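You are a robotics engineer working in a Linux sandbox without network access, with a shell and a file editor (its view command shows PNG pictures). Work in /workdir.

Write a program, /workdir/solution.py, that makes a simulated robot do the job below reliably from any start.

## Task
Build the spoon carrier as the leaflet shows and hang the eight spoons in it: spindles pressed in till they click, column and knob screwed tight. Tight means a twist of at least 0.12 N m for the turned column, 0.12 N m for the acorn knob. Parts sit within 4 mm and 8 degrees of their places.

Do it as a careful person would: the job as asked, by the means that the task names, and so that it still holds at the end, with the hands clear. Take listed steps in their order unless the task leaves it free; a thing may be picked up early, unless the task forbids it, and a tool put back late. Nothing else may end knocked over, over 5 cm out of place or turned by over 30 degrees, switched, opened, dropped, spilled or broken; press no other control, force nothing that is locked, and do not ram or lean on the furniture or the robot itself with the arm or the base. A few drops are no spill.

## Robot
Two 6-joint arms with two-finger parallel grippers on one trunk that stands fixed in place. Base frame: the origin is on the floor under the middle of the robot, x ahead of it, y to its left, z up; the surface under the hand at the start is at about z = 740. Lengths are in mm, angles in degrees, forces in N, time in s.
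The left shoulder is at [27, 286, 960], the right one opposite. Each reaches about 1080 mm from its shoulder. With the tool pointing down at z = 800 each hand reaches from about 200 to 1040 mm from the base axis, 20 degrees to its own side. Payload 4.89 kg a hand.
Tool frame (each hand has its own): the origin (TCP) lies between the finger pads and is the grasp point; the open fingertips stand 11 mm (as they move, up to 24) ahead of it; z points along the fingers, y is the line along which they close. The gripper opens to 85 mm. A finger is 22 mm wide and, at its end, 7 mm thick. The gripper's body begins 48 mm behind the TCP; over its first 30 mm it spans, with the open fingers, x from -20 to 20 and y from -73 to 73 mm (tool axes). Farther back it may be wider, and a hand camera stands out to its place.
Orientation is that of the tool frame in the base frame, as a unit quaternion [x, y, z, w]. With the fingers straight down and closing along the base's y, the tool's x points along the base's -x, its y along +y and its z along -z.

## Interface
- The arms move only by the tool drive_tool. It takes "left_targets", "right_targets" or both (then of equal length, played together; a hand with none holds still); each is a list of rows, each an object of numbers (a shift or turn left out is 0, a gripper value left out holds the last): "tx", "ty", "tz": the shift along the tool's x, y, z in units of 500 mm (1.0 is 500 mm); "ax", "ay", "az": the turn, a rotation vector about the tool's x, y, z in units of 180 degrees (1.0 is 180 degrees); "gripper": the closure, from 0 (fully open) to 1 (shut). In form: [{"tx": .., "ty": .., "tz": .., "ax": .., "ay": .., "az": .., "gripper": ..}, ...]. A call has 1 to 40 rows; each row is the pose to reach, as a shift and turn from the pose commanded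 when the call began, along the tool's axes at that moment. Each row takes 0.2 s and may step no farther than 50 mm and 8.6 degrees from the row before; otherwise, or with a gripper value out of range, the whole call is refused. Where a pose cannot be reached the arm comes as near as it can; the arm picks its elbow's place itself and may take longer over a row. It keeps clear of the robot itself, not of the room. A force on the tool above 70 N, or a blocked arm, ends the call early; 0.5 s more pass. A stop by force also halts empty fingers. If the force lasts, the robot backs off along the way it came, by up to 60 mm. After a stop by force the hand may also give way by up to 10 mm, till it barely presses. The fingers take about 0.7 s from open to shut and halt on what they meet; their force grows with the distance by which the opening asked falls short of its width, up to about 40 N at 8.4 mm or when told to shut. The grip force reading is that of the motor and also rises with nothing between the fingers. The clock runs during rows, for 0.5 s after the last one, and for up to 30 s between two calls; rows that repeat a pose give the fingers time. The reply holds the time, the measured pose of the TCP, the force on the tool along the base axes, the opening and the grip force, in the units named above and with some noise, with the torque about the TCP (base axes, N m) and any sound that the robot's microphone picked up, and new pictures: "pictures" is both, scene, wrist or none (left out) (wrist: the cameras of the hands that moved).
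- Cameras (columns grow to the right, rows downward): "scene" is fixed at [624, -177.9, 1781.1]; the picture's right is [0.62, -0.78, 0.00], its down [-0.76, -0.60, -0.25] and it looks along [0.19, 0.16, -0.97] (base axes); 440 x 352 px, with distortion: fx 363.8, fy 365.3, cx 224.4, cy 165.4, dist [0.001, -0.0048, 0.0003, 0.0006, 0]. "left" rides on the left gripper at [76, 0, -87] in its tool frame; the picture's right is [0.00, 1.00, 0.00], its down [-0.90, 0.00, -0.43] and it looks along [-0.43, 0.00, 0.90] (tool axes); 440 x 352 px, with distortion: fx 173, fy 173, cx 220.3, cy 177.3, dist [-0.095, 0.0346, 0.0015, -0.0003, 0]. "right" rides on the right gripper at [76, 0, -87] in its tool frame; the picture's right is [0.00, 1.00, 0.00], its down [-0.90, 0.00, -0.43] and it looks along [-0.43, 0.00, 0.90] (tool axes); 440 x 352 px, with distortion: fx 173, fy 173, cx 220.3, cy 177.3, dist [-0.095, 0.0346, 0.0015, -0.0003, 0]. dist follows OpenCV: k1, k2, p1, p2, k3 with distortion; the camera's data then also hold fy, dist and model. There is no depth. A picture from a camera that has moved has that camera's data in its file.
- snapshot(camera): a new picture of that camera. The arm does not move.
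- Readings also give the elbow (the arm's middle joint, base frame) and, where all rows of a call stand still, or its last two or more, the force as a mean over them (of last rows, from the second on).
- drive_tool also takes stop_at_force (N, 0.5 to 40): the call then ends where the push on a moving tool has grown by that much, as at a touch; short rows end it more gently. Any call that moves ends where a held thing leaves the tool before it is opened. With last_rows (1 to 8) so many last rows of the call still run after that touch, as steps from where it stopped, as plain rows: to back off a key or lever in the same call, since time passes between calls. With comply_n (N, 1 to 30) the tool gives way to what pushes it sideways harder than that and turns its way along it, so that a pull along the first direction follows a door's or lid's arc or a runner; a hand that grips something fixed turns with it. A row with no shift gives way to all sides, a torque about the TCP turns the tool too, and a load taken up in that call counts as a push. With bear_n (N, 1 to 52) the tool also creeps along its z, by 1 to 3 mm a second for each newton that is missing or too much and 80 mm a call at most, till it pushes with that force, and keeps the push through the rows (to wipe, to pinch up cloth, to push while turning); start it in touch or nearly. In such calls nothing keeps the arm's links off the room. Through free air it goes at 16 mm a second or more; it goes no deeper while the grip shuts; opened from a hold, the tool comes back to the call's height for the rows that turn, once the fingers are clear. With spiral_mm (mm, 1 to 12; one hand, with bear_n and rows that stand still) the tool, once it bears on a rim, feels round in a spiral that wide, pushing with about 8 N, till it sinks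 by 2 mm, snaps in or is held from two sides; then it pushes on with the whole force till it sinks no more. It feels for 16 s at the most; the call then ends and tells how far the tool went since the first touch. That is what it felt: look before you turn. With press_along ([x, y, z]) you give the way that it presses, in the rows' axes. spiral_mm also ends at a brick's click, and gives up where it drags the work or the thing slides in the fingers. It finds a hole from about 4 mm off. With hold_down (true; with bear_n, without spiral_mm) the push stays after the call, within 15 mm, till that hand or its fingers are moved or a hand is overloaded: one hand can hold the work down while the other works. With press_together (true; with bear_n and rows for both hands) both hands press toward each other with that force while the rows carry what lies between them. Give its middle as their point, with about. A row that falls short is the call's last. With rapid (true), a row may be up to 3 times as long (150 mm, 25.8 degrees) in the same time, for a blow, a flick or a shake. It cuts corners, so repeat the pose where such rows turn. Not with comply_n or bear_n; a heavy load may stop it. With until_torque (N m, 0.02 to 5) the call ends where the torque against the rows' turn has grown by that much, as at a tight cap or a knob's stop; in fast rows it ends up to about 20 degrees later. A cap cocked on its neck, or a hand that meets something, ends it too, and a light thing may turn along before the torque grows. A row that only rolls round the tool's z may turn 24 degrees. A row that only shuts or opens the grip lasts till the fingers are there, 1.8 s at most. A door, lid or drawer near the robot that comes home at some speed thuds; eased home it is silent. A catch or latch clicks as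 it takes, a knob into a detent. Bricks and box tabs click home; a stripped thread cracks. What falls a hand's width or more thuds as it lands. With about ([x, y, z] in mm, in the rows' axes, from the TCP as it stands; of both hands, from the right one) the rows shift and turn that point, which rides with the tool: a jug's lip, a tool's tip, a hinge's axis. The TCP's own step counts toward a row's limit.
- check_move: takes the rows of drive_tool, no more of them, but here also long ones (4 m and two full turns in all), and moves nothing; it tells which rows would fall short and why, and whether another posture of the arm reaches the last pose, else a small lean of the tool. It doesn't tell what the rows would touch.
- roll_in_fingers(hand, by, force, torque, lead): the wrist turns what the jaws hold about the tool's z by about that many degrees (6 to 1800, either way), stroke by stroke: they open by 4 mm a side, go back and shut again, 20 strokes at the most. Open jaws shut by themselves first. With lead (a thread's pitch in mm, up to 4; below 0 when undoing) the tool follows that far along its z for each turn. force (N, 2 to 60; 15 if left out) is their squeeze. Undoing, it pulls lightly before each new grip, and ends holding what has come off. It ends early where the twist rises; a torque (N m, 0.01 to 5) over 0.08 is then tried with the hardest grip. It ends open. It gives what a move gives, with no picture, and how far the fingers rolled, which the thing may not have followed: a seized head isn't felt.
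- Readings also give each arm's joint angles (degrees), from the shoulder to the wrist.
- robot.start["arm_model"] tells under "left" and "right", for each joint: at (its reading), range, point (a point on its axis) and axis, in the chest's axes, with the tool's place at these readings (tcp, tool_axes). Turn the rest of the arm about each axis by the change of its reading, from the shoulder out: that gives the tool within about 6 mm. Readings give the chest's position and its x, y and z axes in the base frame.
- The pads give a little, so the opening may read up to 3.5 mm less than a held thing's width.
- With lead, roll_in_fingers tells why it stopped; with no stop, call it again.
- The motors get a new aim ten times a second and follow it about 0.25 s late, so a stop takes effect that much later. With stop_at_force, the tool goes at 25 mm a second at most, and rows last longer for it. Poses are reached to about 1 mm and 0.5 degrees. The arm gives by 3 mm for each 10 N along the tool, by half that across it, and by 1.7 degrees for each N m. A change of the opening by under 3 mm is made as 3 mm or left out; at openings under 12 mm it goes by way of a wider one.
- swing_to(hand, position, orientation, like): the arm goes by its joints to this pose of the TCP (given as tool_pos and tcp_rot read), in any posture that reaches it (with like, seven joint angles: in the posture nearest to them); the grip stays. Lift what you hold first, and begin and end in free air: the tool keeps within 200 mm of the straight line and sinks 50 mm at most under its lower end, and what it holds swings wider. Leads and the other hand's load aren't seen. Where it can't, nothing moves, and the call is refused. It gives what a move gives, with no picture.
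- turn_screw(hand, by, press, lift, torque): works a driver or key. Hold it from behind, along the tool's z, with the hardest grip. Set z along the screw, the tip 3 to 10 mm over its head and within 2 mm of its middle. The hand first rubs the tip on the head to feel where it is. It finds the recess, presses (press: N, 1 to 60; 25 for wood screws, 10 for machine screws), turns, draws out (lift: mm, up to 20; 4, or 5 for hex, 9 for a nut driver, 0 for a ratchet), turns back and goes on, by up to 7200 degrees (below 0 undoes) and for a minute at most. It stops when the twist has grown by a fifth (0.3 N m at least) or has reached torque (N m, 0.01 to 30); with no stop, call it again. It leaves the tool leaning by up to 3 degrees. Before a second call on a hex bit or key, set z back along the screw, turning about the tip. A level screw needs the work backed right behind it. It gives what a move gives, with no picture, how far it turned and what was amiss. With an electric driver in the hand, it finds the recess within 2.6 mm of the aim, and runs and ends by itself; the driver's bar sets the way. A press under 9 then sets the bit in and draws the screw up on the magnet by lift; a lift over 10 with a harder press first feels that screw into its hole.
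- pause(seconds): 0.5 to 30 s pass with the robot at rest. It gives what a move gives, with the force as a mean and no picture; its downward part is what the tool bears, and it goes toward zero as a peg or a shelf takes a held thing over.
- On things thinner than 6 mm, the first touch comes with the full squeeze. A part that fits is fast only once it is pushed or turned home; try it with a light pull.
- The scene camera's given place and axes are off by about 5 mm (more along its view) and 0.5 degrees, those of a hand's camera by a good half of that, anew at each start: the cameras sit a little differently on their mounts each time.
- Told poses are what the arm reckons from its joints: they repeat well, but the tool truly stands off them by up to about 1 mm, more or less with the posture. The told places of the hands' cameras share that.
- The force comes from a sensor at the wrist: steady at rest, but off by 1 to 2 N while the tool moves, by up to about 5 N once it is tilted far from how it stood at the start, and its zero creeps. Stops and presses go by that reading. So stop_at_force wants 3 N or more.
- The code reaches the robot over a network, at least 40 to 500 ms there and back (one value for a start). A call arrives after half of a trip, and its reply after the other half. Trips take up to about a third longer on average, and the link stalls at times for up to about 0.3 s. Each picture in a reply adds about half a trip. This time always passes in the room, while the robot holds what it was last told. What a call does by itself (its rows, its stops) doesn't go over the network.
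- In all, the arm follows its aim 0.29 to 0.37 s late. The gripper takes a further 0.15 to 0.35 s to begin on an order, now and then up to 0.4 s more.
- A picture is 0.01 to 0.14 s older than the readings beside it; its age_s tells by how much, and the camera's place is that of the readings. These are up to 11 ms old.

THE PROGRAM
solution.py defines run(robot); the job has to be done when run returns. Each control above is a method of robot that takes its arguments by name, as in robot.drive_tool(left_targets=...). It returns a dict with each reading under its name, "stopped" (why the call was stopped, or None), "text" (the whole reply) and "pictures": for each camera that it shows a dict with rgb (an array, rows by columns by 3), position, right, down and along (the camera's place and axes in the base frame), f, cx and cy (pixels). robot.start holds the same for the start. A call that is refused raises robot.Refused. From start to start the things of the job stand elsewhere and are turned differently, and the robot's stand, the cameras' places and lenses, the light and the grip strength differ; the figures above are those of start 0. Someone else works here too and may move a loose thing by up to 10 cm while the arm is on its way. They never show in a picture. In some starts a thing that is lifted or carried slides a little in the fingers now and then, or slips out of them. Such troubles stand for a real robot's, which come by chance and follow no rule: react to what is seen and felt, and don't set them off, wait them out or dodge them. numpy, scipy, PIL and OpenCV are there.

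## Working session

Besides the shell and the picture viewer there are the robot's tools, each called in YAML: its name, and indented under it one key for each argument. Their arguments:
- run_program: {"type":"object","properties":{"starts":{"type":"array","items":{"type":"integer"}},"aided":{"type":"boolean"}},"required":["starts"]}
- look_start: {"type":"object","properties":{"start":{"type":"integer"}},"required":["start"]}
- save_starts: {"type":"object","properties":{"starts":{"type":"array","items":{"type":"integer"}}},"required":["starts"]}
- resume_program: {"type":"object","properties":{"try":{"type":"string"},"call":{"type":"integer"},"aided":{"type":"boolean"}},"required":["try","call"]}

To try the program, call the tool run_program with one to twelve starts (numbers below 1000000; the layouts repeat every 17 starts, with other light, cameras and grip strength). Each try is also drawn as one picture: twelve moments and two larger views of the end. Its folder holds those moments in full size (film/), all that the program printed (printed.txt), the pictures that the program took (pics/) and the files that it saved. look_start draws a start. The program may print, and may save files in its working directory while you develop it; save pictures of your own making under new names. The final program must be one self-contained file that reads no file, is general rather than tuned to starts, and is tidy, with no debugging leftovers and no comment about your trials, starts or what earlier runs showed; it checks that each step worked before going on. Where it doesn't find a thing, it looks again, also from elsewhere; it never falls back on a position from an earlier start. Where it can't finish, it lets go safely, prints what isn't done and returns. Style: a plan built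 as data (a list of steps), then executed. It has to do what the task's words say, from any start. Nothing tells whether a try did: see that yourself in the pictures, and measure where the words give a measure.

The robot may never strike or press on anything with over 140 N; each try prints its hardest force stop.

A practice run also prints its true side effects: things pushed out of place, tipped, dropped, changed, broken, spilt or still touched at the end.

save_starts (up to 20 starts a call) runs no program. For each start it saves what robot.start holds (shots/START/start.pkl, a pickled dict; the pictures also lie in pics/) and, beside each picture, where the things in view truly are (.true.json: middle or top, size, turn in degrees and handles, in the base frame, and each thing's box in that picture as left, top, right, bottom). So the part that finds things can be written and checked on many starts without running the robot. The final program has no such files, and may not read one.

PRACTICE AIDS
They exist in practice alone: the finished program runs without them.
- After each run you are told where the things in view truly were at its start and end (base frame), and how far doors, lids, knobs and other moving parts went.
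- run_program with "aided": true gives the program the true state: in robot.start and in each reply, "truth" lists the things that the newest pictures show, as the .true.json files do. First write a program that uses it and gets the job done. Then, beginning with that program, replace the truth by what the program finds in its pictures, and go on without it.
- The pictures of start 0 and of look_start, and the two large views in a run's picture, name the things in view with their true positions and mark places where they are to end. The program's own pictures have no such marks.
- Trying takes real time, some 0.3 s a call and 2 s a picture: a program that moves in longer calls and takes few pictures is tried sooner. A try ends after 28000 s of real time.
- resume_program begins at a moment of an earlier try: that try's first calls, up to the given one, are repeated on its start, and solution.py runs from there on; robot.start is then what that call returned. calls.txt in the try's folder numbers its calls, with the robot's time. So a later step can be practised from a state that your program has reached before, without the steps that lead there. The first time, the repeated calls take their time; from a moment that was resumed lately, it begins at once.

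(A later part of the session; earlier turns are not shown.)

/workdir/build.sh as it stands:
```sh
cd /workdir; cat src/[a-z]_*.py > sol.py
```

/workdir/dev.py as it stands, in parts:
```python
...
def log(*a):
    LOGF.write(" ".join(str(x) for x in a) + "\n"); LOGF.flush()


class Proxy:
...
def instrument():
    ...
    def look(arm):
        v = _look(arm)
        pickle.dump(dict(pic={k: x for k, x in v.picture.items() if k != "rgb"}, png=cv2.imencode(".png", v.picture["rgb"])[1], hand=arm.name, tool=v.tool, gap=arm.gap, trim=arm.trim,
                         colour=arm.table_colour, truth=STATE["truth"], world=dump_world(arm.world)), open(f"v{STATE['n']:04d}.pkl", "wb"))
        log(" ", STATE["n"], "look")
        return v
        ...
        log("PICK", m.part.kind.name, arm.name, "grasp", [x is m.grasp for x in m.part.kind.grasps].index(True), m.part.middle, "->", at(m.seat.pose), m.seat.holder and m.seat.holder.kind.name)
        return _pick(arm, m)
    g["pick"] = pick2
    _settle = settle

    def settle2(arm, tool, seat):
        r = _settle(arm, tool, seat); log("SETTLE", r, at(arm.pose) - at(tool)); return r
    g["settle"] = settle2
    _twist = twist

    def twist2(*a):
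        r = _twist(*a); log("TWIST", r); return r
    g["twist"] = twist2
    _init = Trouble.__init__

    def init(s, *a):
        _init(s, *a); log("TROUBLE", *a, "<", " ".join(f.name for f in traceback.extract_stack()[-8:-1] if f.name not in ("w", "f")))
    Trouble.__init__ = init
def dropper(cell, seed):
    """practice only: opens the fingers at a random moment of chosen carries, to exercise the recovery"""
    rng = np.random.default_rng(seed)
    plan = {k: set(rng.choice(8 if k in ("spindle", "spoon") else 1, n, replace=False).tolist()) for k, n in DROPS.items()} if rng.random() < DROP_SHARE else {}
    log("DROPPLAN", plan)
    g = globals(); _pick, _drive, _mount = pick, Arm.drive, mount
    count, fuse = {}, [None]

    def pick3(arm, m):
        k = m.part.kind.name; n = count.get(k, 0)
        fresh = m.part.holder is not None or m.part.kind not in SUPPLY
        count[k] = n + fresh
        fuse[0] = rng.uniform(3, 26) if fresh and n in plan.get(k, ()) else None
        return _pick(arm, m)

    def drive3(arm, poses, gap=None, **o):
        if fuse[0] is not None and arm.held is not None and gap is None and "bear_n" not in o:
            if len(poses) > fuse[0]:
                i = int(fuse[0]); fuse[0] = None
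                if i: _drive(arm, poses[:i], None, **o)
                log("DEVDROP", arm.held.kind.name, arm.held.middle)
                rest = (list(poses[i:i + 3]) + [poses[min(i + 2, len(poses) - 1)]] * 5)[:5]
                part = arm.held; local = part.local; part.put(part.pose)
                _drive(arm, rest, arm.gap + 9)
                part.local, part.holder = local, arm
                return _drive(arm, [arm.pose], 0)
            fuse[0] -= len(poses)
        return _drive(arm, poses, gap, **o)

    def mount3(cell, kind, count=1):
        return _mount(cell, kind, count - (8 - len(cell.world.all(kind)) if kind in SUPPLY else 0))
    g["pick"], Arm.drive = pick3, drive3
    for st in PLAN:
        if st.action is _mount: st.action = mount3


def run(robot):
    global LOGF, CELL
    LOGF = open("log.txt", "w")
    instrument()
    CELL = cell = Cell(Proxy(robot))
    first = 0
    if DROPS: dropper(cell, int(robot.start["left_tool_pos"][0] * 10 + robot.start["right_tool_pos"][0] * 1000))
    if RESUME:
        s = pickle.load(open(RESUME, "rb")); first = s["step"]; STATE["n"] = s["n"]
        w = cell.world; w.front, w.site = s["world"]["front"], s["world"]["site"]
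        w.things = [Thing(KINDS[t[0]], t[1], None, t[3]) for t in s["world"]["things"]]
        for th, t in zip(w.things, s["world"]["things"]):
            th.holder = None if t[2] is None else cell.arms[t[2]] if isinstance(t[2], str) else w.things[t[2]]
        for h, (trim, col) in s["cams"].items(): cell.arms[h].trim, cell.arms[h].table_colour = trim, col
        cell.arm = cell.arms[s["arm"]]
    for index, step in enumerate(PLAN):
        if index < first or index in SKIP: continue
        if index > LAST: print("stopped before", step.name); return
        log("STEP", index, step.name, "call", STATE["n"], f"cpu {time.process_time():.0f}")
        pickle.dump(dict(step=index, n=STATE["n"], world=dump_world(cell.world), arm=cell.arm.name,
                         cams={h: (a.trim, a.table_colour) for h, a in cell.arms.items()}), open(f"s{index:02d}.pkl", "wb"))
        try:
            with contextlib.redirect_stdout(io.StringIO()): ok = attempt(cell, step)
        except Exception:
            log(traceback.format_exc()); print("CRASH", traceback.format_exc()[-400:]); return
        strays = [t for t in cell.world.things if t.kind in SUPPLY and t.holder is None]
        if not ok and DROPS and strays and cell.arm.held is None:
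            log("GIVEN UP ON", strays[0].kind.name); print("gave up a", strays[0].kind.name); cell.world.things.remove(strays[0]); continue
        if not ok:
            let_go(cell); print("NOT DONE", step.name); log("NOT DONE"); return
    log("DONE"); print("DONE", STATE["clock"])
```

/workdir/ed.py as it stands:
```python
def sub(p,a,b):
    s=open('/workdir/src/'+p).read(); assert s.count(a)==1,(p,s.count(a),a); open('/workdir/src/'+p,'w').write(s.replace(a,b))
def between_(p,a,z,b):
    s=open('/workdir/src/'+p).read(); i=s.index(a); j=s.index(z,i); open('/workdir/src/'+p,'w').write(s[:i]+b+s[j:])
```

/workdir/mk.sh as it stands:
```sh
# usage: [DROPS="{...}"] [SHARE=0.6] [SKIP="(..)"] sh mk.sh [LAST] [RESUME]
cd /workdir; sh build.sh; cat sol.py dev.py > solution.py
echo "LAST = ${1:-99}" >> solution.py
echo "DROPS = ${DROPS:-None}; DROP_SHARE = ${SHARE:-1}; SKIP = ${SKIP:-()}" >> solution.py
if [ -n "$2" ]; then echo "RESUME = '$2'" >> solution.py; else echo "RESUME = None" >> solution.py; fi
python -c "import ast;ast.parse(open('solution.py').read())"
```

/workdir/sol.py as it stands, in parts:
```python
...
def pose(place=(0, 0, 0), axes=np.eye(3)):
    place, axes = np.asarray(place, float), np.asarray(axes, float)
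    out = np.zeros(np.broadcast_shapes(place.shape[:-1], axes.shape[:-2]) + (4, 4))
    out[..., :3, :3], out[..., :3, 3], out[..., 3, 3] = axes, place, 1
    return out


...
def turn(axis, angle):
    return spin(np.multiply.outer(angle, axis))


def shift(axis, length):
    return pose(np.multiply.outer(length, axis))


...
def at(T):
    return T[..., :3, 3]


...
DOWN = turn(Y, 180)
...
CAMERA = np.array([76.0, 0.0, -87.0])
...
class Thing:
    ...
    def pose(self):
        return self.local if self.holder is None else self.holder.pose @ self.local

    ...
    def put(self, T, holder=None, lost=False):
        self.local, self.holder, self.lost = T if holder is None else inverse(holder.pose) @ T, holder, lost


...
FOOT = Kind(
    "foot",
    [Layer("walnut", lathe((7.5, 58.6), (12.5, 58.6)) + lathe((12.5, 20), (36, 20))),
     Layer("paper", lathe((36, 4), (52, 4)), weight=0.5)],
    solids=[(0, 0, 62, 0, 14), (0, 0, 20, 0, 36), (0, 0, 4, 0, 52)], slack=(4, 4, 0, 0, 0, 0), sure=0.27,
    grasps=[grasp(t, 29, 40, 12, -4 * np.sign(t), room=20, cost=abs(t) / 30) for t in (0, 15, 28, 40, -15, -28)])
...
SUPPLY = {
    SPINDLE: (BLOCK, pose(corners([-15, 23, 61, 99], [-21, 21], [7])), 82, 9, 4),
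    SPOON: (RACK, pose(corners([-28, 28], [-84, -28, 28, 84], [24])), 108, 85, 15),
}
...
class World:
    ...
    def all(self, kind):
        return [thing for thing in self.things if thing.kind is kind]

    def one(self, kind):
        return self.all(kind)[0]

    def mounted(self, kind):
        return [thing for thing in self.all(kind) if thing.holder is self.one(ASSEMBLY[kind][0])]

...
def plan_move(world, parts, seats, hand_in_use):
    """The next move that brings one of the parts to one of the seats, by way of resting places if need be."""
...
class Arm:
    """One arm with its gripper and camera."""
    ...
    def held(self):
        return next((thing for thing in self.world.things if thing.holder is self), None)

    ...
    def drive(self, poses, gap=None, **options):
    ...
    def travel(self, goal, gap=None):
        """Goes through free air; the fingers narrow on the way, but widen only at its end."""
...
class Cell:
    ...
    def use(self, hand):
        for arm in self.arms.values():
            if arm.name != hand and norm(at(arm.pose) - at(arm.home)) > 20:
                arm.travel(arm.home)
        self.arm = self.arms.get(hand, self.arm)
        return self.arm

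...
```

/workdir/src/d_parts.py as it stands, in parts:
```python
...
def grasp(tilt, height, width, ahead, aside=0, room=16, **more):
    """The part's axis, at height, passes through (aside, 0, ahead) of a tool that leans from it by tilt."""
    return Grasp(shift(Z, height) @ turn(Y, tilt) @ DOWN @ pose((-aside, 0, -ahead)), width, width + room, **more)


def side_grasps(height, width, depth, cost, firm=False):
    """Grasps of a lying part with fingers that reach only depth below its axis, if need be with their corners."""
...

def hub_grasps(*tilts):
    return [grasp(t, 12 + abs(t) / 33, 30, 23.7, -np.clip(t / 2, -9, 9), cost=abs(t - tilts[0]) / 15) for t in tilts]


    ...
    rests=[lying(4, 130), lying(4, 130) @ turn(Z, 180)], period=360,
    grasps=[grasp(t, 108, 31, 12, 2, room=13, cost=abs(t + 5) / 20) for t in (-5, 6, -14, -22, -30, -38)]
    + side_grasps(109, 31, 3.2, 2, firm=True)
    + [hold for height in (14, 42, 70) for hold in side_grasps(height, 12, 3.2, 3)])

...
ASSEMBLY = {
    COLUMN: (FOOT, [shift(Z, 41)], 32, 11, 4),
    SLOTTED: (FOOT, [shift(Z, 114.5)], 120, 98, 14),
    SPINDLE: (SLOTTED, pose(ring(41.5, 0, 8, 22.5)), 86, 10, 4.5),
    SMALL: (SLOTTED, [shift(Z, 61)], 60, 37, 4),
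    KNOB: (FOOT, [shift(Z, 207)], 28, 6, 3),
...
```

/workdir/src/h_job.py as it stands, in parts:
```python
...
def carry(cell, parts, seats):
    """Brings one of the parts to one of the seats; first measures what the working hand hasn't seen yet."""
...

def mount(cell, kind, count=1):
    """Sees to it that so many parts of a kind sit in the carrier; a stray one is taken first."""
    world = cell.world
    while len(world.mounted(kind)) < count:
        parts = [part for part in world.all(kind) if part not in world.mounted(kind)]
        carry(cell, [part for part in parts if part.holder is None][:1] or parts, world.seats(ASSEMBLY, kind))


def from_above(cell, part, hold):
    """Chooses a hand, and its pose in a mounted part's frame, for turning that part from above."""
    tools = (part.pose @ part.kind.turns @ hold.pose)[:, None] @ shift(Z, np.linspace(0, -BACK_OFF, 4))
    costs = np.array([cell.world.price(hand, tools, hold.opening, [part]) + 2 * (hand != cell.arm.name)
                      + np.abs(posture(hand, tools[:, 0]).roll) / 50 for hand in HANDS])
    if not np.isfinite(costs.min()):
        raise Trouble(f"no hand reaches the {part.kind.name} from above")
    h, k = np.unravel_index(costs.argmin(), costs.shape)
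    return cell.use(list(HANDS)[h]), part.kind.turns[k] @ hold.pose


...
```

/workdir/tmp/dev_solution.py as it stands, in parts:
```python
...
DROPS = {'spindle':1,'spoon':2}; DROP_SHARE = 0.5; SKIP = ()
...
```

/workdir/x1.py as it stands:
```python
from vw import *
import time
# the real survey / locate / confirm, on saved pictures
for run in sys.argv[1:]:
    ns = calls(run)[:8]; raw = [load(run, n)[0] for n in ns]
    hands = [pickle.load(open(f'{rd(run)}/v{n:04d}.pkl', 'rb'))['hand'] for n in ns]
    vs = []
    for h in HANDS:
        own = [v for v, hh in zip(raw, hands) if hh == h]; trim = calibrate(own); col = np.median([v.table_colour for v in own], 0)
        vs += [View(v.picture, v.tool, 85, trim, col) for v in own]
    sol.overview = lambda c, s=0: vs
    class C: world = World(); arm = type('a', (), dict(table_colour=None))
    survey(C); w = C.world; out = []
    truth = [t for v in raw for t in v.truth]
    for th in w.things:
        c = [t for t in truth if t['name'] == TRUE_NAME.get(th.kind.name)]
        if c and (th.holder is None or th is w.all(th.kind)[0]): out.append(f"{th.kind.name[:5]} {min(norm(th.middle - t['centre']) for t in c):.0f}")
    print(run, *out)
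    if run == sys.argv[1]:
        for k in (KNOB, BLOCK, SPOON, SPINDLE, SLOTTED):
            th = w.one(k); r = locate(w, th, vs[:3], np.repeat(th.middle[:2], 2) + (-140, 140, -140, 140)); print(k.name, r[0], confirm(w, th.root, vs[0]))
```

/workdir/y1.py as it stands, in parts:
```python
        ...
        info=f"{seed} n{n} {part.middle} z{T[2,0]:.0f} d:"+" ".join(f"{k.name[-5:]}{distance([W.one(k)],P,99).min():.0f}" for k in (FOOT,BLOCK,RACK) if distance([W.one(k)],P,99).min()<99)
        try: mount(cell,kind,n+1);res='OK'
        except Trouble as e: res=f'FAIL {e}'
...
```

```bash
cd /workdir && cat > /tmp/e.py <<'EOF'
from ed import *
sub('d_parts.py','''def hub_grasps(''','''def either_way(holds):
    """The grasps, and the same ones with the hand's camera on the other side."""
    return holds + [replace(hold, pose=hold.pose @ turn(Z, 180), cost=hold.cost + 4) for hold in holds]


def hub_grasps(''')
sub('d_parts.py','''    grasps=[grasp(t, 108, 31, 12, 2, room=13, cost=abs(t + 5) / 20) for t in (-5, 6, -14, -22, -30, -38)]
    + side_grasps(109, 31, 3.2, 2, firm=True)
    + [hold for height in (14, 42, 70) for hold in side_grasps(height, 12, 3.2, 3)])''','''    grasps=either_way([grasp(t, 108, 31, 12, 2, room=13, cost=abs(t + 5) / 20) for t in (-5, 6, -14, -22, -30, -38)]
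                      + side_grasps(109, 31, 3.2, 2, firm=True)
                      + side_grasps(20, 12, 3.2, 3) + side_grasps(66, 12, 3.2, 3)))''')
between_('h_job.py','def mount(','def from_above','''def mount(cell, kind, count=1):
    """Sees to it that so many parts of a kind sit in the carrier; a stray one goes first if a hand can take it."""
    world = cell.world
    while len(world.mounted(kind)) < count:
        seats = world.seats(ASSEMBLY, kind)
        stock = [part for part in world.all(kind) if part.holder is not None and part not in world.mounted(kind)]
        choices = [[part] for part in world.all(kind) if part.holder is None] + [stock] * bool(stock)
        ready = (parts for parts in choices if len(choices) == 1 or plan_move(world, parts, seats, cell.arm.name))
        carry(cell, next(ready, choices[0]), seats)


''')
EOF
PYTHONPATH=. python /tmp/e.py; sh build.sh; sed -i 's/try: mount(cell,kind,n+1);res/try:\n            while part.holder is not W.one(SLOTTED): n+=1;mount(cell,kind,n)\n            res/' y1.py;  python y1.py spoon 0 25 flip > tmp/ya.txt &  python y1.py spoon 25 50 flip > tmp/yb.txt; wait; cat tmp/ya.txt tmp/yb.txt
```

```text
0 n6 [ 701. -211.  744.] z-1 d: rack42 OK >table:r46 :r8 cpu9
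1 n3 [ 822. -422.  853.] z-1 d: rack2 OK :r12 cpu2
2 n6 [ 853. -187.  853.] z-1 d: rack2 OK :r8 cpu4
3 n6 [ 996. -140.  744.] z1 d: rack51 OK > rack:r67 :r0 cpu10
4 n5 [ 911. -247.  744.] z1 d: rack28 OK :l2 :r3 drag140 >table:r69 > rack:r9 :r0 cpu21
5 n5 [837. -65. 744.] z-1 d:foot78  rack26 OK :l6 cpu7
6 n3 [ 912. -134.  744.] z1 d: rack86 OK >table:r85 > rack:r9 :r0 cpu11
7 n7 [ 793. -462.  744.] z-1 d: rack14 OK > rack:r10 :r2 cpu6
8 n5 [888. -95. 744.] z-1 d: rack39 OK :l12 cpu3
9 n3 [984. -34. 744.] z-1 d: OK :l10 cpu3
10 n6 [ 674. -177.  744.] z-1 d:foot59 OK :r8 cpu2
11 n1 [ 802. -291.  744.] z1 d: rack5 OK :r0 :r3 :r4 :r3 :r4 :r3 drag80 > rack:r11 :r0 cpu31
12 n4 [ 918. -103.  744.] z1 d: rack6 OK :r2 :r3 :r3 drag140 >table:l31 > rack:l9 :r0 cpu27
13 n7 [ 805. -309.  744.] z1 d: rack24 OK > rack:r9 :r0 cpu7
14 n1 [723.   2. 744.] z1 d:foot27  rack24 OK :l4 :r0 :r4 :r4 :r4 :l3 drag80 >table:l49 > rack:l9 :l2 cpu53
15 n7 [813.  12. 744.] z-1 d:foot53  rack41 OK >table:l12 :r8 cpu10
16 n4 [ 770. -115.  744.] z1 d:foot40  rack51 OK > rack:r61 :r0 cpu13
17 n5 [ 719. -166.  744.] z-1 d:foot70  rack46 OK :l8 cpu3
18 n7 [ 929. -248.  744.] z1 d: rack25 OK >table:r47 > rack:r9 :r2 cpu11
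19 n4 [828. -84. 853.] z1 d: rack2 OK > rack:r67 :r0 cpu9
20 n7 [ 945. -263.  853.] z-1 d: rack2 OK > rack:r10 :r0 cpu6
21 n2 [ 701. -189.  744.] z1 d:foot58 OK > rack:r9 :r0 cpu10
22 n6 [ 703. -118.  744.] z-1 d:foot56  rack21 OK >table:r30 :l8 cpu11
23 n0 [ 798. -122.  744.] z-1 d:foot81 OK :r8 cpu4
24 n3 [846. -66. 744.] z1 d:foot44  rack57 OK >table:r49 > rack:r9 :r0 cpu16
25 n4 [867.  50. 744.] z1 d:foot58 block70 OK >table:l47 > rack:l11 :r2 cpu15
26 n6 [840. -71. 853.] z-1 d: rack2 OK >table:l16 :l8 cpu9
27 n0 [ 739. -336.  744.] z1 d: rack21 OK > rack:r11 :r0 cpu9
28 n5 [867. -54. 744.] z-1 d:foot86  rack32 OK :l8 cpu6
29 n7 [ 794. -325.  853.] z-1 d: rack2 OK :r12 cpu1
30 n0 [736. -52. 744.] z1 d:foot33  rack38 OK > rack:r9 :r0 cpu9
31 n4 [747. -28. 744.] z-1 d:foot12  rack3 FAIL no hand gets at the spoon :r3 :r3 :l3 cpu14
32 n7 [743.  55. 744.] z1 d:foot11  rack93 OK >table:l11 > rack:r11 :r2 cpu11
33 n7 [ 733. -267.  744.] z-1 d: rack36 OK > rack:r12 :r0 cpu5
34 n0 [ 898. -355.  744.] z-1 d: rack8 OK :r0 :r3 :r0 :r4 :r3 :r4 :r3 drag140 > rack:r10 :r0 cpu37
35 n0 [ 722. -187.  744.] z1 d:foot63  rack21 OK > rack:r63 :r56 cpu9
36 n3 [759. -27. 744.] z-1 d:foot7  rack61 OK >table:r34 :r10 cpu10
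37 n1 [ 887. -118.  744.] z1 d: rack20 OK :r0 :r2 >table:r47 > rack:r61 > rack:r1 :r0 cpu27
38 n1 [1002.  -99.  744.] z1 d: rack5 FAIL no hand gets at the spoon :l2 :r3 :r0 :r3 :r3 :r3 cpu38
39 n7 [ 909. -192.  744.] z-1 d: rack16 OK >table:r100 :r8 cpu7
40 n4 [ 789. -278.  744.] z-1 d: rack21 OK >table:r46 :l8 cpu11
41 n5 [898. -74. 744.] z1 d: rack52 OK >table:r47 > rack:r9 :r2 cpu15
42 n0 [ 700. -189.  744.] z1 d: rack7 OK >table:l33 > rack:l11 :r0 cpu15
43 n4 [ 804. -169.  853.] z-1 d: rack2 OK :r8 cpu2
44 n5 [ 863. -287.  853.] z-1 d: rack2 OK > rack:r10 :r0 cpu9
45 n7 [ 744. -236.  744.] z-1 d: rack21 OK >table:r46 :r8 cpu7
46 n4 [ 786. -235.  853.] z-1 d: rack2 OK >table:l42 :l10 cpu11
47 n0 [887. -44. 744.] z-1 d:foot93  rack9 OK :r0 :r0 :r3 :r4 :r3 :r4 :r3 drag140 >table:l46 :l8 cpu40
48 n1 [668. -44. 744.] z1 d:foot28  rack14 OK >table:l35 > rack:l9 :r0 cpu25
49 n0 [733. 122. 744.] z-1 d:foot68 OK :l12 cpu2
```

```bash
cd /workdir && python - <<'EOF'
s=open('dev.py').read()
i=s.index('    def pick3(arm, m):');j=s.index('    def mount3')
s=s[:i]+'''    def pick3(arm, m):
        k = m.part.kind.name; n = count.get(k, 0)
        fresh = m.part.holder is not None or m.part.kind not in SUPPLY
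        count[k] = n + fresh
        fuse[0] = rng.uniform(0.4, 4.2) if fresh and n in plan.get(k, ()) else None
        return _pick(arm, m)

    def call3(arm, control, **o):
        key = arm.name + "_targets"
        if fuse[0] is not None and arm.held is not None and key in o and "gripper" not in o[key][0] and "bear_n" not in o:
            rows = o[key]
            if len(rows) * 0.2 + 1.0 > fuse[0]:
                i = int(fuse[0] / 0.2); fuse[0] = None
                rows = (rows + rows[-1:] * 9)[:i + 4]
                rows = [dict(r, gripper=1 - (arm.gap + 10) / 85) if n >= i else r for n, r in enumerate(rows)]
                part = arm.held; local = part.local; part.put(part.pose)
                _call(arm, control, **{key: rows})
                part.local, part.holder = local, arm
                log("DEVDROP", arm.held.kind.name, arm.held.middle)
                return arm.drive([arm.pose], 0)
            fuse[0] -= len(rows) * 0.2 + 1.0
        return _call(arm, control, **o)

'''+s[j:]
s=s.replace('_pick, _drive, _mount = pick, Arm.drive, mount','_pick, _call, _mount = pick, Arm.call, mount').replace('g["pick"], Arm.drive = pick3, drive3','g["pick"], Arm.call = pick3, call3')
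s=s.replace('''    _twist = twist
''','''    _drag = drag

    def drag2(cell, part):
        before = part.middle; log("DRAG", part.kind.name, before); _drag(cell, part); log("DRAGGED to", part.middle)
    g["drag"] = drag2
    _twist = twist
''')
s=s.replace('''    log("DONE"); print''','''    if DROPS:
        try:
            for hand, heading in (("left", 50), ("right", -50)):
                arm = cell.use(hand)
                arm.travel(pose(at(cell.world.one(FOOT).pose) + 90 * Z) @ turn(Z, -heading) @ turn(Y, -62) @ DOWN @ shift(Z, -260) @ turn(Z, 0) @ pose(-CAMERA * (1, 1, 0)), 85); arm.look()
            cell.use(None)
        except Trouble: pass
    log("DONE"); print''')
open('dev.py','w').write(s)
EOF
DROPS="{'spindle':3,'spoon':3}" sh mk.sh && python sigcheck.py | grep -v " top$"; python fake.py 0 9 & python x1.py 028_start68; wait; cat lg.sh; rm -rf src_old3; cp -r src src_old3
```

```text
028_start68 slott 1 small 0 foot 0 colum 2 knob 2 spind 1 spoon 1
knob 0.3444281816482544 True
spindle block 0.5576052358985837 True
spoon 0.0005364937492014531 True
spindle 0.098313 True
slotted wheel 0.6026289214690527 True
0 OK [692. -16.] 1108s 70pics cpu68 sma>:l0/0/0 foo>:l4/0/0 kno>:r8/2/0 col>:l101/5/4 col:l5/0/0 slo:l0/0/0 spi:l1/0/0 spi:l0/0/0 spi:l0/0/0 spi:l0/0/0 spi:l0/0/0 spi:l1/0/0 spi:l1/0/0 spi:l3/1/2 sma:l0/0/0 kno:r0/0/0 spo:r0/3/1 spo:r0/3/2 spo:r3/2/2 spo:r4/2/2 spo:r4/2/2 spo:r3/0/1 spo:r4/2/1 spo:r3/0/1
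9 OK [684.  88.] 1119s 72pics cpu95 col>:l4/0/0 foo>:l4/1/0 kno>:r12/3/1 kno>:r8/0/0 col:l4/0/0 slo:l0/0/0 spi:l0/0/0 spi:l0/0/0 spi:l0/0/0 spi:l0/0/0 spi:l0/0/0 spi:l1/0/0 spi:l1/0/0 spi:l3/1/2 sma:l3/1/1 kno:r0/0/0 spo:r0/3/1 spo:r0/3/1 spo:r4/2/2 spo:r3/0/1 spo:l3/3/2 spo:l3/1/1 spo:l4/2/2 spo:l3/1/1
# usage: sh lg.sh RUN FROMSTEP TOSTEP [all]
d=$(ls -d /workdir/runs/*$1 | tail -1)
awk "/^STEP $2 /,/^STEP $3 /" $d/log.txt | if [ -z "$4" ]; then grep -v "^  [0-9]* .* drive [0-9]*  \|'stop_at_force': 7.*gap [0-9.]*$\|^  search"; else cat; fi | grep -v " look$" | sed -e "s/'lead': 1.25, //" -e "s/np.float64//g" -e "s/; the commanded.*one//" -e "s/; the commanded.*//" -e "s/, 'press_along.*]}/}/" -e "s/stopped in row//" -e "s/the force on the tool changed by as much as was asked/force/" -e "s/<.* attempt/</" -e "s/moved \[0. 0. 0.\] 0.0deg//" -e "s/'stop_at_force': /sf/" -e "s/the .* tool went since the first touch//" -e "s/([a-z]* hand)//" -e "s/  */ /g" | cut -c1-190
```

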